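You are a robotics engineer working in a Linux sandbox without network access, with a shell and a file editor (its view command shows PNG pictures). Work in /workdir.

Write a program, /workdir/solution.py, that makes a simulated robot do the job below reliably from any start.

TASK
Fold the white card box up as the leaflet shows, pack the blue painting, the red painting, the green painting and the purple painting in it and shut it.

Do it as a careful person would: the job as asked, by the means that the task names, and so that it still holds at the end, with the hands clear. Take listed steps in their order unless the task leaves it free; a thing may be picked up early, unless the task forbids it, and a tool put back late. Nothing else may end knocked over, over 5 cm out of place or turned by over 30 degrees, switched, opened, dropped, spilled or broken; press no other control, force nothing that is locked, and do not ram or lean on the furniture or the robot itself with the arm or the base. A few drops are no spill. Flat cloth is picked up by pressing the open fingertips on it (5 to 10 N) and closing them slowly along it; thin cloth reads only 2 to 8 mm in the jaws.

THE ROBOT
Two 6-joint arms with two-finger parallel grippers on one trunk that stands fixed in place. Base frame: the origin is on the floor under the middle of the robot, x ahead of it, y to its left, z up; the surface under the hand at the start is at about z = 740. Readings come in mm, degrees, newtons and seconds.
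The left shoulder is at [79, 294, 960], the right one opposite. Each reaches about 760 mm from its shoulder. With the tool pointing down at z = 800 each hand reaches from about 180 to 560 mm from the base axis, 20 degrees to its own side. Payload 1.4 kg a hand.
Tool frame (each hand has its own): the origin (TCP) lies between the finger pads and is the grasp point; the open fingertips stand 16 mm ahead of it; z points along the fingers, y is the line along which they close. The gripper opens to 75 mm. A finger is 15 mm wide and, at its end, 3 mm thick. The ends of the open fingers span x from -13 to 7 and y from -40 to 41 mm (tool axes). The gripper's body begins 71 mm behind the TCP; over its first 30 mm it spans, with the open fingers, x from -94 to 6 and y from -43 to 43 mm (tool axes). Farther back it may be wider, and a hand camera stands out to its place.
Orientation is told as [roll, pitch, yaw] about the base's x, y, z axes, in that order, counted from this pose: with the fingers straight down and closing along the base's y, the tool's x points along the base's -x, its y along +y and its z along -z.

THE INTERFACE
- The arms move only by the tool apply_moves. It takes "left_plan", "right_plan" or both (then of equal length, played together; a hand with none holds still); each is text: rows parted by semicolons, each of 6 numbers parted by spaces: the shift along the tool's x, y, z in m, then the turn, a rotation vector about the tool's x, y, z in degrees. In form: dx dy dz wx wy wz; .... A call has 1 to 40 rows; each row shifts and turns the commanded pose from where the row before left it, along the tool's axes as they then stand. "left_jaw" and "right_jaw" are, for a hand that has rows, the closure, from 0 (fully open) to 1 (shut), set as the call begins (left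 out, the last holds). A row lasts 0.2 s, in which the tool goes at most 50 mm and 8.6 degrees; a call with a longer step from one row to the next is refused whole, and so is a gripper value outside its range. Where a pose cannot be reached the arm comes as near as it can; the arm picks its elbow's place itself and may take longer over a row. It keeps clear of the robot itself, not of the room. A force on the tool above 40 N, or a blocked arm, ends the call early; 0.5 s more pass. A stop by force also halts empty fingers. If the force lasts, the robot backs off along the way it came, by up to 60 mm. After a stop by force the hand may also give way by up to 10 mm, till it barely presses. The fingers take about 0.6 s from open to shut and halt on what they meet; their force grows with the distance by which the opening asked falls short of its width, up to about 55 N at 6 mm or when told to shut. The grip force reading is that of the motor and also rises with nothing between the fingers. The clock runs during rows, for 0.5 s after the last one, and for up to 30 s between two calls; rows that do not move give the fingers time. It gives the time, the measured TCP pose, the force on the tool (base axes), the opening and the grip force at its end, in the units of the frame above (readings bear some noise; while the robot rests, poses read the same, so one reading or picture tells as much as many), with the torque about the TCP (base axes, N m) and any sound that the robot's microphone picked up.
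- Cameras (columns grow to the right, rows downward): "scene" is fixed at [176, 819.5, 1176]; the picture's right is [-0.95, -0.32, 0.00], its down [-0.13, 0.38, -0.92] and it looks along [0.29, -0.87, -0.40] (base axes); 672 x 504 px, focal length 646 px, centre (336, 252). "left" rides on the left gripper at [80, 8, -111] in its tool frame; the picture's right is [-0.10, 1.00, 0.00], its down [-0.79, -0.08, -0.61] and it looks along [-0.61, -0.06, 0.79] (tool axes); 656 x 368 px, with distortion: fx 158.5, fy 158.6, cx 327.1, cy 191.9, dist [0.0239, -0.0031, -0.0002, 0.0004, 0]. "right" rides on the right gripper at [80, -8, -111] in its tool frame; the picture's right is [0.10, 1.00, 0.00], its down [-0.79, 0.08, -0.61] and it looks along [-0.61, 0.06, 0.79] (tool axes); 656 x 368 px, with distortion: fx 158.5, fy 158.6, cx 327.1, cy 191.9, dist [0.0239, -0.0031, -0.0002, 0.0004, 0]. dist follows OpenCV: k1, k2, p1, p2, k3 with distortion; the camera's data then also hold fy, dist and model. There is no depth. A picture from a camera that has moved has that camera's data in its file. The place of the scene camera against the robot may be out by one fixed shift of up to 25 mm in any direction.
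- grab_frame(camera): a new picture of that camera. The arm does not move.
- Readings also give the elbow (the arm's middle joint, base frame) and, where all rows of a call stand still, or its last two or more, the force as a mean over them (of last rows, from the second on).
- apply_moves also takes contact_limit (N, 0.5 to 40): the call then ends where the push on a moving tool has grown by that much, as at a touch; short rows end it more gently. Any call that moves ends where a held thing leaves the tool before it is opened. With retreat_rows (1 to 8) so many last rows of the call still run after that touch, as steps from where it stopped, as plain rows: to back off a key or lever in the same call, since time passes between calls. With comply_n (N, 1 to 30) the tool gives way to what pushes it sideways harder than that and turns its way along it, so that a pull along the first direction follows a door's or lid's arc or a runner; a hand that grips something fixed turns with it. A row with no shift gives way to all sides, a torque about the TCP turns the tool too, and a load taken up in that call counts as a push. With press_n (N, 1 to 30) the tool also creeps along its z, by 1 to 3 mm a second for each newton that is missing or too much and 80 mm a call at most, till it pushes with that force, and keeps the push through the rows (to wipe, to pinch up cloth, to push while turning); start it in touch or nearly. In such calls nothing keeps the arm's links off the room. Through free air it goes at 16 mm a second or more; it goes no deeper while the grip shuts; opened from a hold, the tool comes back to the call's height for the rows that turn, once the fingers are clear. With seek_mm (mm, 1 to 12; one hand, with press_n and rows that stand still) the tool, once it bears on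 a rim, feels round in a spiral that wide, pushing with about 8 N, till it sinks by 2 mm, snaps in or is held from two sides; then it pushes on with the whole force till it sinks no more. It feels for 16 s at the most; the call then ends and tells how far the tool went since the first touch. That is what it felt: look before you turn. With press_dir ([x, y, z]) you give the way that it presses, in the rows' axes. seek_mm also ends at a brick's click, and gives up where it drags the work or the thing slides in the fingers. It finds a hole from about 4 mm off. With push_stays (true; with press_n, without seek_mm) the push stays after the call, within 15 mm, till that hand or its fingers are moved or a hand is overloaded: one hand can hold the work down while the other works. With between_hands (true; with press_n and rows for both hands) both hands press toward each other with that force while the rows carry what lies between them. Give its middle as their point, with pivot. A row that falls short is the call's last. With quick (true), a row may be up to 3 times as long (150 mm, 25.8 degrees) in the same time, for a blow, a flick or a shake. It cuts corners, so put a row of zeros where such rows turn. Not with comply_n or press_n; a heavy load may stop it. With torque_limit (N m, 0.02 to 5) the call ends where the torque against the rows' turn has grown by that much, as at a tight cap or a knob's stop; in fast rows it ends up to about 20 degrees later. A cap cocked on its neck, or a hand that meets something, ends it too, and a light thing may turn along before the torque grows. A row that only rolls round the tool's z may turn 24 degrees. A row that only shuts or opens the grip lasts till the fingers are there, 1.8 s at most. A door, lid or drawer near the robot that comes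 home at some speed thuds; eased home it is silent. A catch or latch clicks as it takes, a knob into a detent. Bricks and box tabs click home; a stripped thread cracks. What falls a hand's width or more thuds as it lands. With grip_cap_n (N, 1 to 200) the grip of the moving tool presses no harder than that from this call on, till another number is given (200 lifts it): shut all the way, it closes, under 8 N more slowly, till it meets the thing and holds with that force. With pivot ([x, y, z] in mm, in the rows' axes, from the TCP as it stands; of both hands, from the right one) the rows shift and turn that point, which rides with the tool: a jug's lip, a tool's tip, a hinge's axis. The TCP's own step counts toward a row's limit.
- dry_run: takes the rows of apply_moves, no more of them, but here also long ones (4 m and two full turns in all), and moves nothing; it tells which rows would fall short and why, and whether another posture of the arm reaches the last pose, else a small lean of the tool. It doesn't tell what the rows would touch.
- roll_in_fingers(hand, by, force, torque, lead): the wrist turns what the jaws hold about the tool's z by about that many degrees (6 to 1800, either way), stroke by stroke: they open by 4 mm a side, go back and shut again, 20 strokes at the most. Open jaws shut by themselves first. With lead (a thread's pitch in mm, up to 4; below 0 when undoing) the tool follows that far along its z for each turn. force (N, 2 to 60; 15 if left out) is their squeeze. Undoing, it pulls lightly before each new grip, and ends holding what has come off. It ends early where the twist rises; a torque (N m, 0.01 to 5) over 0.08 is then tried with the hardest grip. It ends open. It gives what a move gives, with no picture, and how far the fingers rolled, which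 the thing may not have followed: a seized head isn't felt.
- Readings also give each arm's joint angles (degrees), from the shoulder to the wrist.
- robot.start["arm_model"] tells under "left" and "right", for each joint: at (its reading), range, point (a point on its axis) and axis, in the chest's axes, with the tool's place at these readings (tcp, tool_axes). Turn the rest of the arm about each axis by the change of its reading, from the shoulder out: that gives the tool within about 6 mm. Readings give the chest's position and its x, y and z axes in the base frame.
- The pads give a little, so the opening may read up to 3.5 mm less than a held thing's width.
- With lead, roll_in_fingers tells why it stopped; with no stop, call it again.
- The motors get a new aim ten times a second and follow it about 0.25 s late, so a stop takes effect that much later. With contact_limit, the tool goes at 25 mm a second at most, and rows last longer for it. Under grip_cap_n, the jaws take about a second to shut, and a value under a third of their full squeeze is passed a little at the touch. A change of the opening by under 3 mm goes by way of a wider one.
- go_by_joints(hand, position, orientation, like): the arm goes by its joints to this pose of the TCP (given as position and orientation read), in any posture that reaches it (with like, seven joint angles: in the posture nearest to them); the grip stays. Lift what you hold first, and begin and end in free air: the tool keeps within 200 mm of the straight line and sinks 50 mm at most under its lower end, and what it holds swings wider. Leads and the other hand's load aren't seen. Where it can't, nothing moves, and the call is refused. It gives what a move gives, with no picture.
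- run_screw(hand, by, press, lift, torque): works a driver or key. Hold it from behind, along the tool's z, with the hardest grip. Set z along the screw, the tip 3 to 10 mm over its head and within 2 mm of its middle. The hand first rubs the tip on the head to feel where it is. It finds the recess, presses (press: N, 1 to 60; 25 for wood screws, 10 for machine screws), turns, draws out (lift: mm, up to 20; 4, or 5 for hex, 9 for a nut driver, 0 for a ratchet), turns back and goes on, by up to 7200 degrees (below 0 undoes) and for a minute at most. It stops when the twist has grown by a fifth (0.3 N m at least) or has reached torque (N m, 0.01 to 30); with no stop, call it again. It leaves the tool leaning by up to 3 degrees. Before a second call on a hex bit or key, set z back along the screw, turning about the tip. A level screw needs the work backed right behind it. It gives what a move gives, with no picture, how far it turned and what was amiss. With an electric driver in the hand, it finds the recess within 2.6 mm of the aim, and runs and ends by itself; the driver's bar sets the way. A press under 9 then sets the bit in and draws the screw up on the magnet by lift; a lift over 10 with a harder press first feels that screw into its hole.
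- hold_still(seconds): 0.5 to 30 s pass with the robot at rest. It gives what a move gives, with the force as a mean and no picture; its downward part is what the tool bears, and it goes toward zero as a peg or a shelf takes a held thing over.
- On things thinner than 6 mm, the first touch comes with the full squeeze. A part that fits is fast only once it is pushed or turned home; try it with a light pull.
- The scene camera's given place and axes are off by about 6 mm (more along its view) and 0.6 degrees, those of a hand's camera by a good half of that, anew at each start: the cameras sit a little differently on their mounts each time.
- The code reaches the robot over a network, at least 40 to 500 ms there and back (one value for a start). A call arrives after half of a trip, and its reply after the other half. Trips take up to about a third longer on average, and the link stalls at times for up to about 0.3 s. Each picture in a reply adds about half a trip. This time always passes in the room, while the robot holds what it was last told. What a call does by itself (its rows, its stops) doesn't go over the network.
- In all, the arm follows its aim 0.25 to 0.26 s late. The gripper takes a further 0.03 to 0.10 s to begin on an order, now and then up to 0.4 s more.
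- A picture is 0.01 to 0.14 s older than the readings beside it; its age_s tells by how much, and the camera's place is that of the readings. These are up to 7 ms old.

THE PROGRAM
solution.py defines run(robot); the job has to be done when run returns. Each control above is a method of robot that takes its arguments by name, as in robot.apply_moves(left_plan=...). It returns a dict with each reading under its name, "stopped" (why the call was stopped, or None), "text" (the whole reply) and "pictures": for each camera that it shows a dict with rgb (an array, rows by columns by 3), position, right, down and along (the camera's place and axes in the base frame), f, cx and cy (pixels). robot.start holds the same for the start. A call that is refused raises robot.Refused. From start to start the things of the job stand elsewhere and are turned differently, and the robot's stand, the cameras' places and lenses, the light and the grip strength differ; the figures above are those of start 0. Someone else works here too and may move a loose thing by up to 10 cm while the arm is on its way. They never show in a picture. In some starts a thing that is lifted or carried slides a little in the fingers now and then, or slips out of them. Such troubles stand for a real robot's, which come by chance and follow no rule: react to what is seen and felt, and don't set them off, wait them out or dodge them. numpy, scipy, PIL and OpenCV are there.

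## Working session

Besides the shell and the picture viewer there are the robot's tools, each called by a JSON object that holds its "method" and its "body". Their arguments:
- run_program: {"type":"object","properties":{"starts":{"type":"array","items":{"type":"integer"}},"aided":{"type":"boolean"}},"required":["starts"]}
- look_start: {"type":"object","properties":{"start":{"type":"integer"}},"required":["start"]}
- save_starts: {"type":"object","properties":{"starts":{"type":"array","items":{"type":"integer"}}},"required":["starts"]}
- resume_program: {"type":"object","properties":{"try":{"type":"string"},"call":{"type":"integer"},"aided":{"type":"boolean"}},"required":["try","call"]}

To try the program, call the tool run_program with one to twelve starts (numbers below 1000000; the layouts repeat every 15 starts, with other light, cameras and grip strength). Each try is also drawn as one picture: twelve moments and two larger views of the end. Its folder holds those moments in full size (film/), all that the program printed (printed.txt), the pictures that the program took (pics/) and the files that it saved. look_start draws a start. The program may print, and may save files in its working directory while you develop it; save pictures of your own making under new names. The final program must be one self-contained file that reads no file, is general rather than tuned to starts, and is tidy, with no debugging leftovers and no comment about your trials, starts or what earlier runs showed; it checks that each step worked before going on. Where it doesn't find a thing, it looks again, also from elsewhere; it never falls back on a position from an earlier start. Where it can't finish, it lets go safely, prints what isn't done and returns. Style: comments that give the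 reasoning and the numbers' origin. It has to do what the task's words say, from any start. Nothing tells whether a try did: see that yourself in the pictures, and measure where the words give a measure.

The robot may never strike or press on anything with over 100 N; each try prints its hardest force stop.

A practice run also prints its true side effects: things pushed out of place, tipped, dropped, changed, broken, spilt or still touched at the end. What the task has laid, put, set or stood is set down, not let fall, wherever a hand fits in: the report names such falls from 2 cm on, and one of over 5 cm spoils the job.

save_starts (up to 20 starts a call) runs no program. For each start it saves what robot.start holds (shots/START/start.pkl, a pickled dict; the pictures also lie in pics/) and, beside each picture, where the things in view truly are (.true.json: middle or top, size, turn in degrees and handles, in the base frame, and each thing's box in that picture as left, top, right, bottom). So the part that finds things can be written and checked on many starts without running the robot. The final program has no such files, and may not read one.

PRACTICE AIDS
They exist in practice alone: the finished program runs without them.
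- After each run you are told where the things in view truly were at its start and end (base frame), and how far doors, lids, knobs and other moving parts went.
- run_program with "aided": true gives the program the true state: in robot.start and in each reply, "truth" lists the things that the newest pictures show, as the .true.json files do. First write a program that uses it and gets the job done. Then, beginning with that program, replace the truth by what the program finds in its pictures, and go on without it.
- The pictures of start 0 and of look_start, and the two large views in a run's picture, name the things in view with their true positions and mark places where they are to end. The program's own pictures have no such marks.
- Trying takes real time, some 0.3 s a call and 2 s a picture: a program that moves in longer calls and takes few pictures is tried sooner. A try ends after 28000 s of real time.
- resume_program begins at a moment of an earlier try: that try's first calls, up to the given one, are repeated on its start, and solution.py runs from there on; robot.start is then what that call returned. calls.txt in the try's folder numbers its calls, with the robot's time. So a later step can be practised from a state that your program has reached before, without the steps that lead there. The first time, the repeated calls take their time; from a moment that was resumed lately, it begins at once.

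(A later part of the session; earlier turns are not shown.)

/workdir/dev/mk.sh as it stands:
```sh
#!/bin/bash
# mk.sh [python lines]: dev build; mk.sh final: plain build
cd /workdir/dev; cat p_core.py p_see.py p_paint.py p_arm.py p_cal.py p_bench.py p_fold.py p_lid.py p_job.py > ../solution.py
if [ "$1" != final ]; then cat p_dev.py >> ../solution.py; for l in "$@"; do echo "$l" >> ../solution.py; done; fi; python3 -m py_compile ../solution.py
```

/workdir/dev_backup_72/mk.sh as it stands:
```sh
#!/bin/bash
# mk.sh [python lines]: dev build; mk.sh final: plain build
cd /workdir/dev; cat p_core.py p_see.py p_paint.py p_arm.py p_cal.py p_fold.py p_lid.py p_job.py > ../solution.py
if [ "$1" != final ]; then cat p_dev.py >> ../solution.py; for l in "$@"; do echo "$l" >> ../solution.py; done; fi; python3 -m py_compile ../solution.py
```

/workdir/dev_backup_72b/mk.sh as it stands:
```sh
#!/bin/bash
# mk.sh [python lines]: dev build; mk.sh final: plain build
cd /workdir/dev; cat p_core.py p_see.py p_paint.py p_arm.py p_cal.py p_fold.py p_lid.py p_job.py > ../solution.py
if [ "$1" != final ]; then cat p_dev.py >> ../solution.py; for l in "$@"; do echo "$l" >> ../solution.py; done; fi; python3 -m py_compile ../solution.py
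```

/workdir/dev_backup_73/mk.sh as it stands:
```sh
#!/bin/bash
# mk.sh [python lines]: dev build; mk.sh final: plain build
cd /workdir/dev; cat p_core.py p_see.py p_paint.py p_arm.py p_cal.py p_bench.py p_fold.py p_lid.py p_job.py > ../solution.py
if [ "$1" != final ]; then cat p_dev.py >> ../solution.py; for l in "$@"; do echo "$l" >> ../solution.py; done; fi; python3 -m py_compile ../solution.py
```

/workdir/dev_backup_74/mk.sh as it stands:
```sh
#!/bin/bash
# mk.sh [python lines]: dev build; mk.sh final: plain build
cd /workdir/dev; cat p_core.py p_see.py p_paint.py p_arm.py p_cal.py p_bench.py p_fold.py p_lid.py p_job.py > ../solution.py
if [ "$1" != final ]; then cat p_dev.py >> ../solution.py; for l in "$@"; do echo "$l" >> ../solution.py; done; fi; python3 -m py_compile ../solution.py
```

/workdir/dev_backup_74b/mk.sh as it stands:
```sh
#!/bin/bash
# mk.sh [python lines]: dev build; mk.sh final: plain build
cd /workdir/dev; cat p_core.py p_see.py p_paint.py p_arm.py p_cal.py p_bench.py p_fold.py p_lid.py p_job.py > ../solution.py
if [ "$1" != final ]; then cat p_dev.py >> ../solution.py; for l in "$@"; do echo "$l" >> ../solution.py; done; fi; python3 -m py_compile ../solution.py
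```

```bash
cd /workdir; ls runs/085_start71; cat runs/085_start71/printed.txt | tail -20
```

```text
calls.txt
film
film.png
log.txt
pics
printed.txt
snap_001.pkl
snap_002.pkl
snap_005.pkl
snap_007.pkl
snap_009.pkl
snap_011.pkl
snap_013.pkl
snap_015.pkl
snap_017.pkl
snap_020.pkl
snap_022.pkl
snap_024.pkl
snap_026.pkl
snap_028.pkl
snap_030.pkl
snap_032.pkl
snap_035.pkl
snap_036.pkl
snap_037.pkl
snap_038.pkl
snap_039.pkl
snap_041.pkl
snap_042.pkl
snap_044.pkl
snap_057.pkl
snap_059.pkl
snap_072.pkl
snap_074.pkl
snap_083.pkl
snap_085.pkl
snap_086.pkl
snap_101.pkl
snap_102.pkl
snap_104.pkl
snap_105.pkl
snap_120.pkl
snap_121.pkl
snap_123.pkl
snap_124.pkl
snap_147.pkl
snap_148.pkl
snap_150.pkl
snap_151.pkl
snap_176.pkl
snap_177.pkl
snap_179.pkl
snap_180.pkl
snap_184.pkl
snap_185.pkl
snap_187.pkl
snap_188.pkl
snap_195.pkl
snap_196.pkl
snap_198.pkl
snap_199.pkl
snap_210.pkl
snap_211.pkl
snap_213.pkl
snap_214.pkl
snap_225.pkl
snap_226.pkl
snap_229.pkl
snap_230.pkl
snap_232.pkl
snap_233.pkl
snap_239.pkl
snap_240.pkl
snap_242.pkl
snap_243.pkl
snap_254.pkl
snap_255.pkl
snap_257.pkl
snap_258.pkl
snap_269.pkl
snap_270.pkl
snap_272.pkl
snap_273.pkl
snap_279.pkl
snap_280.pkl
snap_282.pkl
snap_283.pkl
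snap_296.pkl
snap_297.pkl
snap_299.pkl
snap_300.pkl
snap_306.pkl
snap_307.pkl
snap_309.pkl
snap_310.pkl
snap_322.pkl
snap_323.pkl
snap_345.pkl
snap_346.pkl
snap_348.pkl
snap_349.pkl
snap_355.pkl
snap_356.pkl
snap_358.pkl
snap_359.pkl
snap_365.pkl
snap_366.pkl
snap_368.pkl
snap_369.pkl
snap_384.pkl
snap_385.pkl
snap_387.pkl
snap_388.pkl
snap_403.pkl
snap_404.pkl
snap_406.pkl
snap_407.pkl
snap_431.pkl
snap_432.pkl
snap_434.pkl
snap_435.pkl
snap_460.pkl
snap_461.pkl
snap_463.pkl
snap_464.pkl
snap_470.pkl
snap_471.pkl
snap_473.pkl
snap_474.pkl
snap_486.pkl
snap_487.pkl
snap_489.pkl
snap_490.pkl
snap_512.pkl
snap_513.pkl
snap_515.pkl
snap_516.pkl
snap_531.pkl
snap_532.pkl
snap_534.pkl
snap_535.pkl
snap_541.pkl
snap_542.pkl
snap_544.pkl
snap_559.pkl
snap_560.pkl
snap_561.pkl
snap_563.pkl
snap_575.pkl
snap_576.pkl
snap_577.pkl
snap_579.pkl
snap_592.pkl
snap_593.pkl
snap_594.pkl
snap_596.pkl
snap_608.pkl
snap_609.pkl
snap_610.pkl
snap_612.pkl
snap_613.pkl
snap_619.pkl
snap_620.pkl
snap_622.pkl
snap_623.pkl
snap_647.pkl
snap_648.pkl
solution.py
st
The box is folded, packed and shut.
```

```bash
cd /workdir/dev && cat p_job.py
```

```text
# ------------------------------------------------------------------------------------------------------------------- the job

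# Each painting's x and z in the box: two stacks of two, with room for the wings beside them and for the fingers between them.
STACKS = {'blue': (-33, CARD), 'red': (33, CARD), 'green': (-33, CARD + PAINTING[2]), 'purple': (33, CARD + PAINTING[2])}


def work_width(x):
    """How far to each side the card swings at this distance from the robot, on its way between the places where it is worked."""
    return 305 if x < 465 else 330


class Job(Maker, Packer):
    """The steps in the leaflet's order. Each takes the next piece of its work in hand, and returns whether none was left.

    For each step the box is brought to a place (x, y, yaw) at which both arms reach their parts and keep clear of each other.
    """

    def there(self, x, y, yaw, mm=14, deg=6):
        """Whether the box is at this place; if not, it is taken there. The more goes that takes, the less exact it need be."""
        target, ease = flat_pose(x, y, yaw), np.interp(self.tries[x, y, yaw], [1, 4], [1, 2.2])
        if gone(self.B, target, 0) < mm * ease and abs(wrap(yaw_of(self.B) - yaw)) < deg * ease:
            return True
        self.tries[x, y, yaw] += 1
        if max(self.angles[name] for name in SIDES) > 60:
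            self.carry(target)
        else:
            self.drag(target)
        return False

    def short(self, name, good, enough):
        """Whether a crease wants more work. After two goes at it, less will do."""
        return self.angles[name] < (good if self.tries[name] < 2 else enough)

    def find_box(self):
        found = self.B is not None
        if not found:
            self.calibrate()
        return found

    def make_room(self):
        """Sets the paintings that are in the card's way down at the sides, the outermost first."""
        poses = {colour: self.seek(colour) for colour in STACKS}
        near = [colour for colour, P in poses.items() if np.abs(ap(P, CORNERS)[:, 1]).min() < work_width(P[0, 3])]
        if near:
            colour = max(near, key=lambda colour: abs(poses[colour][1, 3]))
            self.shift_painting(colour, self.free_spot(colour))
        return not near

    def free_spot(self, colour):
        """A place just outside the card's way, as other things may stand farther out, with room for the fingers round it."""
        P = self.paintings[colour]
        others = [Q[:3, 3] for name, Q in self.paintings.items() if name != colour]
        card = np.vstack(outlines(placed(self.B, self.angles)))

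        def merit(spot):
            room = min(cdist([spot], others).min() - 100, cdist([spot], card).min() - 75, 0)
            return 10 * room - 0.3 * spot[0] - 0.2 * np.linalg.norm(spot - P[:3, 3])
        spots = (np.array([x, (work_width(x) + 40) * np.sign(P[1, 3]), TABLE]) for x in range(345, 591, 35))
        return tf(None, max(spots, key=merit))

    def raise_pair(self, names, name, edge, width, along, strength, end):
        """The next move in raising two opposite panels: both are cracked, in turn, while they still lie flat; then one is folded."""
        flat = [pair for pair in (names, names[::-1]) if not self.gapes(pair[0]) and self.angles[pair[1]] < 15]
        if flat:
            pair = min(flat, key=self.tries.__getitem__)
            self.tries[pair] += 1
            self.crack(*pair, edge, width, along)
        else:
            # The other hand holds in line with the push, lest the box turn, and clear of the opposite panel when that is up.
            spots = self.spots(self.crease(name, along), np.array([-36, -42, -48]) - width / 2, [0])
            self.fold(name, edge, strength, end, spots, along, firm=10)
            self.unsure += [(panel,) for panel in names if panel != name and self.angles[panel] > 15]

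    def raise_sides(self):
        """The sides are worked where the blank lies, unless that is far from the middle; its lid's end is kept on the bench."""
        low = [name for name in SIDES if self.short(name, 81, 74)]
        place = (400, 0, -90) if yaw_of(self.B) < 0 else (435, 0, 90)
        if low and (any(map(self.gapes, SIDES)) or self.there(*place, 70, 22)):
            name = low[0]
            self.raise_pair(SIDES, name, edge=43.1, width=183, along=0, strength=4.0, end=156 if self.tries[name] else 154)
            # A side that is pressed over lays its ears on the flat card, which bends them backward.
            if self.angles[name] > 60:
                for ear in (ears[SIDES.index(name)] for ears in (EARS, HEELS)):
                    self.angles[ear] = -15.0
                    self.unsure.append((ear,))
        return not low

    def turn_ears(self):
        """The front wall will push the ears square, but the heels must stay so by themselves for the back wall to pass them."""
        low = [(name, end, place) for ear, heel, place in zip(EARS, HEELS, ((432, 55, -138), (432, -55, -42)))
               for name, end, good, enough in ((ear, 164, 78, 70), (heel, 175, 87, 83)) if self.short(name, good, enough)]
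        if low:
            name, end, place = low[0]
            if self.there(*place):
                self.tuck(name, end)
        return not low

    def lock_front(self):
        """The front is locked if it stays upright by itself and has clicked, or has stayed so through three more seatings."""
        upright, place = self.angles['front'] > 82, (385, -50, 5)
        if upright and (self.clicked or self.tries['reseat'] > 2):
            self.angles.update(front=89.5, top=82, inner=98, sideR=89, sideL=89, earR=89.6, earL=89.6)
            self.hidden = ('front', 'top', 'inner', *SIDES, *EARS)
            return True
        if self.clicked:
            # It has sprung open again, so its creases are to be looked at afresh.
            self.clicked, self.angles['top'] = False, 47
            self.expect(front=51, inner=50)
        elif upright:
            if self.there(*place, 25, 10):
                self.tries['reseat'] += 1
                self.reseat_front()
        elif self.angles['top'] > 25:
            if self.held or self.there(*place):
                self.roll_front()
        elif self.gapes('front'):
            if self.held or self.there(*place):
                self.crease_roll()
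        elif self.there(412, 85, -52):
            self.heave('front', [(30, -86), (45, -86)], 'left', 34)
        return False

    def raise_wings(self):
        """The wings must stay upright by themselves to pass inside the side walls, so they are pressed right flat."""
        low = [name for name in WINGS if self.short(name, 86, 80)]
        if low and self.there(310, 0, -90, 20):
            self.raise_pair(WINGS, low[0], edge=35.2, width=174, along=189, strength=4.4, end=174)
        return not low

    def raise_flap(self):
        """The flap is left at about 50 degrees: its spring against the front wall is what keeps the lid shut."""
        low = self.short('flap', 38, 30)
        if low and self.there(430, -180, 18, 20, 8):
            if self.gapes('flap'):
                self.fold('flap', 35.7, 3.6, 100, [(x, 160) for x in (-30, 0, 30)], upright=22)
            else:
                self.heave('flap', [(x, 254) for x in (-30, 0, 30)], 'right', 42)
        return not low

    def crease_back(self):
        low = self.short('back', 28, 20)
        if low and self.there(430, -180, 18, 25, 10):
            self.raise_back()
        return not low

    def pack(self):
        """The box is packed with its lid away from the robot, where that is in neither hand's way.

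        A painting counts as packed once the looks at it and at the box agree that it lies at its place.
        """
        if not self.packed and not self.crease_back():
            return False
        for colour in list(STACKS)[len(self.packed):]:
            x, z = STACKS[colour]
            target = self.B @ tf(rot(Z, 90), [x, 2, z])
            if colour not in self.paintings or gone(self.paintings[colour], target, PAINTING[0] / 2) > 20:
                if self.there(420, 0, -90, 25, 10):
                    self.shift_painting(colour, target)
                return False
            self.packed.append(colour)
        return True

    def close(self):
        """The box is shut if its lid is seen to stay level with the hands off; only the tucked flap holds it so."""
        if self.angles['back'] > 78 and self.angles['back'] + self.angles['lid'] > 174:
            return True
        if self.angles['flap'] > 75:
            # It has sprung open again, so its creases are to be looked at afresh.
            self.expect(back=self.angles['back'], lid=self.angles['lid'])
            self.expect(flap=52)
        elif self.there(400, -40, 0, 18):
            self.shut()
        return False

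    def finish(self, step, goes):
        """Repeats a step until it has nothing left to do, looking at the box after each go."""
        folding, troubled = step not in (self.find_box, self.make_room, self.pack, self.close), False
        for _ in range(goes):
            try:
                if troubled:
                    self.recover()
                    troubled = False
                if (not folding or self.make_room()) and step():
                    return
                if step != self.make_room:
                    self.look()
            except Moved:
                continue
            except Trouble as trouble:
                print('Trying again, as %s.' % trouble)
                troubled = True
        raise Trouble('it did not work in %d goes' % goes)

    def recover(self):
        """Frees the hands and takes stock of the box and the loose paintings."""
        self.back_off()
        if self.B is not None:
            self.look()
            self.notice(set(HUES) - set(self.packed))


def run(robot):
    job = Job(robot)
    # Each step is allowed about three times the goes that it needs when nothing goes wrong.
    steps = [('find the box', job.find_box, 6), ('move the paintings aside', job.make_room, 15),
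             ('fold the side walls up', job.raise_sides, 18), ('turn the ears in', job.turn_ears, 24),
             ('roll the front wall over', job.lock_front, 21), ('fold the wings up', job.raise_wings, 18),
             ('fold the flap up', job.raise_flap, 14), ('crease the back wall', job.crease_back, 8),
             ('pack the paintings', job.pack, 20), ('shut the box', job.close, 12)]
    try:
        while steps:
            job.finish(*steps[0][1:])
            del steps[0]
        print('The box is folded, packed and shut.')
    except (Trouble, robot.Refused) as trouble:
        print('Not done: %s (%s).' % ('; '.join(what for what, _, _ in steps), trouble))
        with contextlib.suppress(robot.Refused):
            job.back_off()
    with contextlib.suppress(Trouble, robot.Refused):
        job.travel(PARK, BOTH_OPEN)
```

```bash
cd /workdir/dev && ./mk.sh final && wc -l ../solution.py && grep -n "DEV\|open(\|pickle\|truth\|log(" ../solution.py | head; cp ../solution.py /workdir/solution_final_86.py; md5sum ../solution.py
```

```text
2232 ../solution.py
63c39fe70e45941eb98e90c919c57d8a  ../solution.py
```

{"method": "run_program", "body": {"starts": [77,78,79,80,81,82,83,84,85,86,87,88]}}

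```text
start 77: the program ran to its end; ended at 1486 s after 675 calls; force stops 1, the hardest at 40 N; side effects: none; picture: runs/086_start77/film.png
truly, at the start (base frame, mm): white card box middle [390.0, -61.0, 741.0], turned -87.0 degrees; blue painting middle [284.0, 289.0, 748.0], turned -51.0 degrees; white card box inside top [391.0, -61.0, 743.0], turned -87.0 degrees; red painting middle [556.0, -216.0, 748.0], turned -18.0 degrees; green painting middle [424.0, 185.0, 748.0], turned -72.0 degrees; purple painting middle [401.0, -311.0, 748.0], turned -20.0 degrees; white card box left front ear middle [291.0, 46.0, 741.0], turned to -0.0 degrees (shut 90.0, open 0.0); white card box left side middle [383.0, 52.0, 741.0], turned to 0.0 degrees (shut 90.0, open 0.0); white card box wall top middle [274.0, -68.0, 741.0], turned to -0.0 degrees (shut 90.0, open 0.0); white card box front wall middle [299.0, -66.0, 741.0], turned to -0.0 degrees (shut 90.0, open 0.0); white card box inner wall middle [250.0, -69.0, 741.0], turned to 0.0 degrees (shut 90.0, open 0.0); yellow divider middle [323.0, -625.0, 785.0], turned -90.0 degrees; red divider middle [365.0, -625.0, 785.0], turned -90.0 degrees; blue divider middle [405.0, -625.0, 785.0], turned -90.0 degrees; white card box left back ear middle [473.0, 57.0, 741.0], turned to 0.0 degrees (shut 90.0, open 0.0); red divider middle [447.0, -625.0, 785.0], turned -90.0 degrees
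truly, at the end (base frame, mm): white card box middle [412.0, -42.0, 741.0], turned -1.0 degrees; white card box inside top [412.0, -40.0, 743.0], turned -1.0 degrees; gold roller middle [326.0, 529.0, 761.0], turned 37.0 degrees; silver roller middle [391.0, 540.0, 761.0], turned 8.0 degrees; roller rest middle [396.0, 540.0, 746.0], turned -90.0 degrees; hand wheel middle [464.0, 540.0, 769.0], turned 180.0 degrees; yellow divider middle [323.0, -625.0, 785.0], turned -90.0 degrees; red divider middle [365.0, -625.0, 785.0], turned -90.0 degrees; blue divider middle [405.0, -625.0, 785.0], turned -90.0 degrees; red divider middle [447.0, -625.0, 785.0], turned -90.0 degrees; divider rack middle [406.0, -625.0, 751.0], turned -90.0 degrees; white card box left front ear middle [346.0, -106.0, 763.0], turned to 89.5 degrees (shut 90.0, open 0.0); white card box wall top middle [411.0, -108.0, 785.0], turned to 88.2 degrees (shut 90.0, open 0.0); white card box front wall middle [411.0, -111.0, 763.0], turned to 89.3 degrees (shut 90.0, open 0.0); yellow divider middle [489.0, -625.0, 785.0], turned -90.0 degrees; white card box inner wall middle [411.0, -104.0, 764.0], turned to 90.9 degrees (shut 90.0, open 0.0)
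truly, parts that move: white card box left front ear turns from 90 (shut) to 0 (open) degrees: -0 at the start, -28.2 to 162.4 on the way, 89.5 at the end; white card box left side turns from 90 (shut) to 0 (open) degrees: 0 at the start, 0 to 146.9 on the way, 89 at the end; white card box wall top turns from 90 (shut) to 0 (open) degrees: -0 at the start, -0.8 to 99 on the way, 88.2 at the end; white card box front wall turns from 90 (shut) to 0 (open) degrees: -0 at the start, -1.9 to 90.9 on the way, 89.3 at the end; white card box inner wall turns from 90 (shut) to 0 (open) degrees: 0 at the start, -0.5 to 109.7 on the way, 90.9 at the end; white card box left back ear turns from 90 (shut) to 0 (open) degrees: 0 at the start, -28.2 to 164.7 on the way, 90.2 at the end; white card box right front ear turns from 90 (shut) to 0 (open) degrees: -0 at the start, -50.7 to 163.8 on the way, 89.5 at the end; white card box right side turns from 90 (shut) to 0 (open) degrees: 0 at the start, -0.1 to 153 on the way, 88.9 at the end
Trying again, as stopped in row 4 (left hand): the force on the tool passed its limit at 40 N (the readings are from after the stop); the commanded pose is now the measured one.
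The box is folded, packed and shut.

start 78: the program ran to its end; ended at 1292 s after 656 calls; force stops 0; side effects: none; picture: runs/086_start78/film.png
truly, at the start (base frame, mm): white card box middle [447.0, 105.0, 741.0], turned -101.0 degrees; blue painting middle [394.0, 340.0, 748.0], turned -95.0 degrees; white card box inside top [449.0, 105.0, 743.0], turned -101.0 degrees; red painting middle [424.0, -153.0, 748.0], turned 87.0 degrees; green painting middle [486.0, 383.0, 748.0], turned 168.0 degrees; purple painting middle [565.0, -125.0, 748.0], turned -82.0 degrees; yellow divider middle [373.0, -475.0, 785.0], turned -90.0 degrees; red divider middle [415.0, -475.0, 785.0], turned -90.0 degrees; white card box left front ear middle [377.0, 233.0, 741.0], turned to -0.0 degrees (shut 90.0, open 0.0); blue divider middle [455.0, -475.0, 785.0], turned -90.0 degrees; white card box wall top middle [333.0, 127.0, 741.0], turned to -0.0 degrees (shut 90.0, open 0.0); white card box inner wall middle [309.0, 131.0, 741.0], turned to 0.0 degrees (shut 90.0, open 0.0); white card box front wall middle [358.0, 122.0, 741.0], turned to -0.0 degrees (shut 90.0, open 0.0); divider rack middle [456.0, -475.0, 751.0], turned -90.0 degrees; white card box left side middle [468.0, 216.0, 741.0], turned to 0.0 degrees (shut 90.0, open 0.0); red divider middle [497.0, -475.0, 785.0], turned -90.0 degrees
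truly, at the end (base frame, mm): white card box middle [395.0, -43.0, 741.0], turned -1.0 degrees; white card box inside top [395.0, -42.0, 743.0], turned -1.0 degrees; yellow divider middle [373.0, -475.0, 785.0], turned -90.0 degrees; red divider middle [415.0, -475.0, 785.0], turned -90.0 degrees; blue divider middle [455.0, -475.0, 785.0], turned -90.0 degrees; divider rack middle [456.0, -475.0, 751.0], turned -90.0 degrees; red divider middle [497.0, -475.0, 785.0], turned -90.0 degrees; yellow divider middle [539.0, -475.0, 785.0], turned -90.0 degrees; white card box left front ear middle [329.0, -108.0, 763.0], turned to 89.5 degrees (shut 90.0, open 0.0); white card box wall top middle [394.0, -109.0, 784.0], turned to 91.3 degrees (shut 90.0, open 0.0); white card box front wall middle [394.0, -113.0, 763.0], turned to 89.3 degrees (shut 90.0, open 0.0); white card box inner wall middle [394.0, -105.0, 763.0], turned to 87.7 degrees (shut 90.0, open 0.0); gold roller middle [376.0, 679.0, 761.0], turned 37.0 degrees; white card box left side middle [304.0, -41.0, 763.0], turned to 89.5 degrees (shut 90.0, open 0.0); white card box left lid wing middle [310.0, -37.0, 765.0], turned to 97.6 degrees (shut 90.0, open 0.0); silver roller middle [441.0, 690.0, 761.0], turned 8.0 degrees
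truly, parts that move: white card box left front ear turns from 90 (shut) to 0 (open) degrees: -0 at the start, -51.3 to 163.1 on the way, 89.5 at the end; white card box wall top turns from 90 (shut) to 0 (open) degrees: -0 at the start, -1.1 to 98.3 on the way, 91.3 at the end; white card box inner wall turns from 90 (shut) to 0 (open) degrees: 0 at the start, -0.5 to 109.5 on the way, 87.7 at the end; white card box front wall turns from 90 (shut) to 0 (open) degrees: -0 at the start, -1.8 to 90.7 on the way, 89.3 at the end; white card box left side turns from 90 (shut) to 0 (open) degrees: 0 at the start, 0 to 153.2 on the way, 89.5 at the end; white card box back wall turns from 90 (shut) to 0 (open) degrees: -0 at the start, -1.9 to 90.6 on the way, 88.8 at the end; white card box right side turns from 90 (shut) to 0 (open) degrees: 0 at the start, 0 to 150 on the way, 89.2 at the end; white card box left back ear turns from 90 (shut) to 0 (open) degrees: 0 at the start, -51.2 to 166.2 on the way, 89.5 at the end
The box is folded, packed and shut.

start 79: the program ran to its end; ended at 1389 s after 644 calls; force stops 0; side effects: none; picture: runs/086_start79/film.png
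truly, at the start (base frame, mm): white card box middle [458.0, 53.0, 741.0], turned -105.0 degrees; blue painting middle [628.0, 266.0, 748.0], turned 165.0 degrees; white card box inside top [459.0, 53.0, 743.0], turned -105.0 degrees; red painting middle [329.0, -209.0, 748.0], turned -53.0 degrees; green painting middle [352.0, 265.0, 748.0], turned 101.0 degrees; purple painting middle [478.0, -201.0, 748.0], turned 9.0 degrees; white card box right front ear middle [339.0, -32.0, 741.0], turned to -0.0 degrees (shut 90.0, open 0.0); white card box right side middle [429.0, -56.0, 741.0], turned to 0.0 degrees (shut 90.0, open 0.0); white card box front wall middle [370.0, 77.0, 741.0], turned to -0.0 degrees (shut 90.0, open 0.0); white card box wall top middle [346.0, 83.0, 741.0], turned to -0.0 degrees (shut 90.0, open 0.0); white card box inner wall middle [322.0, 89.0, 741.0], turned to 0.0 degrees (shut 90.0, open 0.0); white card box left front ear middle [397.0, 186.0, 741.0], turned to -0.0 degrees (shut 90.0, open 0.0); white card box right back ear middle [516.0, -79.0, 741.0], turned to 0.0 degrees (shut 90.0, open 0.0); white card box back wall middle [545.0, 30.0, 741.0], turned to -0.0 degrees (shut 90.0, open 0.0); white card box left side middle [487.0, 163.0, 741.0], turned to 0.0 degrees (shut 90.0, open 0.0); white card box right lid wing middle [604.0, -92.0, 741.0], turned to 0.0 degrees (shut 90.0, open 0.0)
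truly, at the end (base frame, mm): white card box middle [406.0, -48.0, 741.0], turned -1.0 degrees; white card box inside top [406.0, -46.0, 743.0], turned -1.0 degrees; yellow divider middle [373.0, -525.0, 785.0], turned -90.0 degrees; red divider middle [415.0, -525.0, 785.0], turned -90.0 degrees; blue divider middle [455.0, -525.0, 785.0], turned -90.0 degrees; divider rack middle [456.0, -525.0, 751.0], turned -90.0 degrees; red divider middle [497.0, -525.0, 785.0], turned -90.0 degrees; gold roller middle [376.0, 629.0, 761.0], turned 37.0 degrees; white card box left front ear middle [341.0, -113.0, 763.0], turned to 89.5 degrees (shut 90.0, open 0.0); yellow divider middle [539.0, -525.0, 785.0], turned -90.0 degrees; white card box wall top middle [405.0, -114.0, 785.0], turned to 83.5 degrees (shut 90.0, open 0.0); white card box front wall middle [405.0, -117.0, 763.0], turned to 89.4 degrees (shut 90.0, open 0.0); white card box inner wall middle [405.0, -110.0, 764.0], turned to 95.7 degrees (shut 90.0, open 0.0); silver roller middle [441.0, 640.0, 761.0], turned 8.0 degrees; roller rest middle [446.0, 640.0, 746.0], turned -90.0 degrees; hand wheel middle [514.0, 640.0, 769.0], turned 180.0 degrees
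truly, parts that move: white card box right front ear turns from 90 (shut) to 0 (open) degrees: -0 at the start, -29.8 to 163.2 on the way, 89.5 at the end; white card box right side turns from 90 (shut) to 0 (open) degrees: 0 at the start, -0.1 to 147.6 on the way, 88.6 at the end; white card box front wall turns from 90 (shut) to 0 (open) degrees: -0 at the start, -2.3 to 91.2 on the way, 89.4 at the end; white card box wall top turns from 90 (shut) to 0 (open) degrees: -0 at the start, -1 to 97 on the way, 83.5 at the end; white card box inner wall turns from 90 (shut) to 0 (open) degrees: 0 at the start, -0.5 to 108.9 on the way, 95.7 at the end; white card box left front ear turns from 90 (shut) to 0 (open) degrees: -0 at the start, -27.9 to 163.3 on the way, 89.5 at the end; white card box right back ear turns from 90 (shut) to 0 (open) degrees: 0 at the start, -29.7 to 165.8 on the way, 89.4 at the end; white card box back wall turns from 90 (shut) to 0 (open) degrees: -0 at the start, -2.3 to 90.6 on the way, 87.8 at the end
The box is folded, packed and shut.

start 80: the program ran to its end; ended at 1236 s after 683 calls; force stops 0; side effects: none; picture: runs/086_start80/film.png
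truly, at the start (base frame, mm): white card box middle [501.0, 82.0, 741.0], turned 108.0 degrees; blue painting middle [330.0, 240.0, 748.0], turned 169.0 degrees; white card box inside top [500.0, 82.0, 743.0], turned 108.0 degrees; red painting middle [273.0, -139.0, 748.0], turned 142.0 degrees; green painting middle [559.0, 318.0, 748.0], turned 19.0 degrees; purple painting middle [463.0, -183.0, 748.0], turned -85.0 degrees; white card box right back ear middle [381.0, 163.0, 741.0], turned to 0.0 degrees (shut 90.0, open 0.0); white card box right side middle [467.0, 190.0, 741.0], turned to 0.0 degrees (shut 90.0, open 0.0); white card box right lid wing middle [299.0, 126.0, 741.0], turned to 0.0 degrees (shut 90.0, open 0.0); white card box lid flap middle [256.0, 4.0, 741.0], turned to 0.0 degrees (shut 90.0, open 0.0); white card box right front ear middle [556.0, 218.0, 741.0], turned to -0.0 degrees (shut 90.0, open 0.0); white card box left lid wing middle [362.0, -70.0, 741.0], turned to 0.0 degrees (shut 90.0, open 0.0); white card box lid middle [333.0, 29.0, 741.0], turned to 0.0 degrees (shut 90.0, open 0.0); white card box back wall middle [415.0, 55.0, 741.0], turned to -0.0 degrees (shut 90.0, open 0.0); white card box left back ear middle [449.0, -53.0, 741.0], turned to 0.0 degrees (shut 90.0, open 0.0); white card box front wall middle [588.0, 110.0, 741.0], turned to -0.0 degrees (shut 90.0, open 0.0)
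truly, at the end (base frame, mm): white card box middle [410.0, -36.0, 741.0], turned 0.0 degrees; white card box inside top [410.0, -34.0, 743.0], turned 0.0 degrees; yellow divider middle [323.0, -525.0, 785.0], turned -90.0 degrees; red divider middle [365.0, -525.0, 785.0], turned -90.0 degrees; blue divider middle [405.0, -525.0, 785.0], turned -90.0 degrees; red divider middle [447.0, -525.0, 785.0], turned -90.0 degrees; divider rack middle [406.0, -525.0, 751.0], turned -90.0 degrees; yellow divider middle [489.0, -525.0, 785.0], turned -90.0 degrees; gold roller middle [326.0, 629.0, 761.0], turned 37.0 degrees; silver roller middle [391.0, 640.0, 761.0], turned 8.0 degrees; white card box left front ear middle [345.0, -101.0, 763.0], turned to 89.5 degrees (shut 90.0, open 0.0); white card box wall top middle [410.0, -102.0, 785.0], turned to 83.4 degrees (shut 90.0, open 0.0); roller rest middle [396.0, 640.0, 746.0], turned -90.0 degrees; white card box front wall middle [410.0, -105.0, 763.0], turned to 89.3 degrees (shut 90.0, open 0.0); white card box inner wall middle [410.0, -98.0, 764.0], turned to 95.6 degrees (shut 90.0, open 0.0); hand wheel middle [464.0, 640.0, 769.0], turned 180.0 degrees
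truly, parts that move: white card box right back ear turns from 90 (shut) to 0 (open) degrees: 0 at the start, -51.3 to 165.6 on the way, 89.5 at the end; white card box right side turns from 90 (shut) to 0 (open) degrees: 0 at the start, 0 to 153.3 on the way, 88.6 at the end; white card box right lid wing turns from 90 (shut) to 0 (open) degrees: 0 at the start, -0.1 to 172 on the way, 96.6 at the end; white card box lid flap turns from 90 (shut) to 0 (open) degrees: 0 at the start, 0 to 111 on the way, 87.2 at the end; white card box right front ear turns from 90 (shut) to 0 (open) degrees: -0 at the start, -51.3 to 163.4 on the way, 89.5 at the end; white card box left lid wing turns from 90 (shut) to 0 (open) degrees: 0 at the start, -0.1 to 172 on the way, 96.7 at the end; white card box lid turns from 90 (shut) to 0 (open) degrees: 0 at the start, -0.5 to 93 on the way, 93 at the end; white card box back wall turns from 90 (shut) to 0 (open) degrees: -0 at the start, -2 to 90.6 on the way, 90 at the end
The box is folded, packed and shut.

start 81: the program ran to its end; ended at 1511 s after 680 calls; force stops 0; side effects: none; picture: runs/086_start81/film.png
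truly, at the start (base frame, mm): white card box middle [467.0, -80.0, 741.0], turned -57.0 degrees; blue painting middle [434.0, 198.0, 748.0], turned 174.0 degrees; white card box inside top [468.0, -79.0, 743.0], turned -57.0 degrees; red painting middle [338.0, -288.0, 748.0], turned 157.0 degrees; green painting middle [305.0, 204.0, 748.0], turned -74.0 degrees; purple painting middle [558.0, -308.0, 748.0], turned 132.0 degrees; white card box inner wall middle [349.0, -155.0, 741.0], turned to 0.0 degrees (shut 90.0, open 0.0); white card box left front ear middle [327.0, -35.0, 741.0], turned to -0.0 degrees (shut 90.0, open 0.0); white card box wall top middle [369.0, -142.0, 741.0], turned to -0.0 degrees (shut 90.0, open 0.0); white card box front wall middle [390.0, -129.0, 741.0], turned to -0.0 degrees (shut 90.0, open 0.0); white card box left side middle [406.0, 15.0, 741.0], turned to 0.0 degrees (shut 90.0, open 0.0); white card box right front ear middle [449.0, -225.0, 741.0], turned to -0.0 degrees (shut 90.0, open 0.0); white card box left back ear middle [482.0, 64.0, 741.0], turned to 0.0 degrees (shut 90.0, open 0.0); white card box right side middle [528.0, -175.0, 741.0], turned to 0.0 degrees (shut 90.0, open 0.0); white card box back wall middle [543.0, -31.0, 741.0], turned to -0.0 degrees (shut 90.0, open 0.0); white card box left lid wing middle [562.0, 103.0, 741.0], turned to 0.0 degrees (shut 90.0, open 0.0)
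truly, at the end (base frame, mm): white card box middle [402.0, -37.0, 741.0], turned -1.0 degrees; white card box inside top [402.0, -36.0, 743.0], turned -1.0 degrees; gold roller middle [376.0, 479.0, 761.0], turned 37.0 degrees; silver roller middle [441.0, 490.0, 761.0], turned 8.0 degrees; roller rest middle [446.0, 490.0, 746.0], turned -90.0 degrees; hand wheel middle [514.0, 490.0, 769.0], turned 180.0 degrees; white card box left front ear middle [336.0, -102.0, 763.0], turned to 89.5 degrees (shut 90.0, open 0.0); white card box wall top middle [401.0, -103.0, 785.0], turned to 89.4 degrees (shut 90.0, open 0.0); white card box front wall middle [401.0, -107.0, 763.0], turned to 89.3 degrees (shut 90.0, open 0.0); white card box inner wall middle [401.0, -99.0, 763.0], turned to 89.7 degrees (shut 90.0, open 0.0); yellow divider middle [373.0, -675.0, 785.0], turned -90.0 degrees; red divider middle [415.0, -675.0, 785.0], turned -90.0 degrees; blue divider middle [455.0, -675.0, 785.0], turned -90.0 degrees; white card box left side middle [310.0, -35.0, 763.0], turned to 89.6 degrees (shut 90.0, open 0.0); white card box left lid wing middle [317.0, -31.0, 765.0], turned to 98.3 degrees (shut 90.0, open 0.0); divider rack middle [456.0, -675.0, 751.0], turned -90.0 degrees
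truly, parts that move: white card box inner wall turns from 90 (shut) to 0 (open) degrees: 0 at the start, -0.2 to 110.3 on the way, 89.7 at the end; white card box left front ear turns from 90 (shut) to 0 (open) degrees: -0 at the start, -55.1 to 163.2 on the way, 89.5 at the end; white card box wall top turns from 90 (shut) to 0 (open) degrees: -0 at the start, -0.5 to 98.5 on the way, 89.4 at the end; white card box front wall turns from 90 (shut) to 0 (open) degrees: -0 at the start, -1.7 to 90.6 on the way, 89.3 at the end; white card box left side turns from 90 (shut) to 0 (open) degrees: 0 at the start, 0 to 154.4 on the way, 89.6 at the end; white card box right front ear turns from 90 (shut) to 0 (open) degrees: -0 at the start, -55.6 to 162.8 on the way, 89.5 at the end; white card box left back ear turns from 90 (shut) to 0 (open) degrees: 0 at the start, -55.1 to 166.3 on the way, 89.4 at the end; white card box right side turns from 90 (shut) to 0 (open) degrees: 0 at the start, 0 to 154.5 on the way, 89 at the end
Trying again, as stopped in row 7 (left hand): the held thing left the tool; the commanded pose is now the measured one.
The box is folded, packed and shut.

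start 82: the program ran to its end; ended at 1359 s after 693 calls; force stops 0; side effects: none; picture: runs/086_start82/film.png
truly, at the start (base frame, mm): white card box middle [393.0, 11.0, 741.0], turned -110.0 degrees; blue painting middle [491.0, 309.0, 748.0], turned -37.0 degrees; white card box inside top [395.0, 11.0, 743.0], turned -110.0 degrees; red painting middle [422.0, -237.0, 748.0], turned 59.0 degrees; green painting middle [634.0, 142.0, 748.0], turned -37.0 degrees; purple painting middle [321.0, -185.0, 748.0], turned 87.0 degrees; white card box left front ear middle [345.0, 149.0, 741.0], turned to -0.0 degrees (shut 90.0, open 0.0); white card box right side middle [355.0, -95.0, 741.0], turned to 0.0 degrees (shut 90.0, open 0.0); white card box right back ear middle [439.0, -126.0, 741.0], turned to 0.0 degrees (shut 90.0, open 0.0); white card box left side middle [432.0, 118.0, 741.0], turned to 0.0 degrees (shut 90.0, open 0.0); white card box right front ear middle [268.0, -63.0, 741.0], turned to -0.0 degrees (shut 90.0, open 0.0); white card box wall top middle [285.0, 51.0, 741.0], turned to -0.0 degrees (shut 90.0, open 0.0); white card box front wall middle [308.0, 43.0, 741.0], turned to -0.0 degrees (shut 90.0, open 0.0); white card box inner wall middle [262.0, 60.0, 741.0], turned to -0.0 degrees (shut 90.0, open 0.0); white card box right lid wing middle [526.0, -147.0, 741.0], turned to 0.0 degrees (shut 90.0, open 0.0); white card box back wall middle [479.0, -20.0, 741.0], turned to -0.0 degrees (shut 90.0, open 0.0)
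truly, at the end (base frame, mm): white card box middle [413.0, -41.0, 741.0], turned -1.0 degrees; yellow divider middle [373.0, -575.0, 785.0], turned -90.0 degrees; red divider middle [415.0, -575.0, 785.0], turned -90.0 degrees; gold roller middle [376.0, 579.0, 761.0], turned 37.0 degrees; blue divider middle [455.0, -575.0, 785.0], turned -90.0 degrees; silver roller middle [441.0, 590.0, 761.0], turned 8.0 degrees; divider rack middle [456.0, -575.0, 751.0], turned -90.0 degrees; red divider middle [497.0, -575.0, 785.0], turned -90.0 degrees; roller rest middle [446.0, 590.0, 746.0], turned -90.0 degrees; white card box left front ear middle [347.0, -106.0, 763.0], turned to 89.5 degrees (shut 90.0, open 0.0); white card box wall top middle [412.0, -107.0, 785.0], turned to 83.4 degrees (shut 90.0, open 0.0); white card box front wall middle [412.0, -110.0, 763.0], turned to 89.3 degrees (shut 90.0, open 0.0); hand wheel middle [514.0, 590.0, 769.0], turned 180.0 degrees; yellow divider middle [539.0, -575.0, 785.0], turned -90.0 degrees; white card box inner wall middle [412.0, -103.0, 764.0], turned to 95.6 degrees (shut 90.0, open 0.0); white card box left side middle [322.0, -40.0, 763.0], turned to 89.7 degrees (shut 90.0, open 0.0)
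truly, parts that move: white card box left front ear turns from 90 (shut) to 0 (open) degrees: -0 at the start, -34.3 to 163.4 on the way, 89.5 at the end; white card box right side turns from 90 (shut) to 0 (open) degrees: 0 at the start, -0.1 to 151.5 on the way, 88.6 at the end; white card box right back ear turns from 90 (shut) to 0 (open) degrees: 0 at the start, -45.8 to 165.7 on the way, 89.4 at the end; white card box left side turns from 90 (shut) to 0 (open) degrees: 0 at the start, -0.1 to 148.6 on the way, 89.7 at the end; white card box right front ear turns from 90 (shut) to 0 (open) degrees: -0 at the start, -45.9 to 162.6 on the way, 89.5 at the end; white card box wall top turns from 90 (shut) to 0 (open) degrees: -0 at the start, -0.8 to 97.6 on the way, 83.4 at the end; white card box front wall turns from 90 (shut) to 0 (open) degrees: -0 at the start, -1.4 to 90.9 on the way, 89.3 at the end; white card box inner wall turns from 90 (shut) to 0 (open) degrees: -0 at the start, -0.3 to 109.4 on the way, 95.6 at the end
The box is folded, packed and shut.

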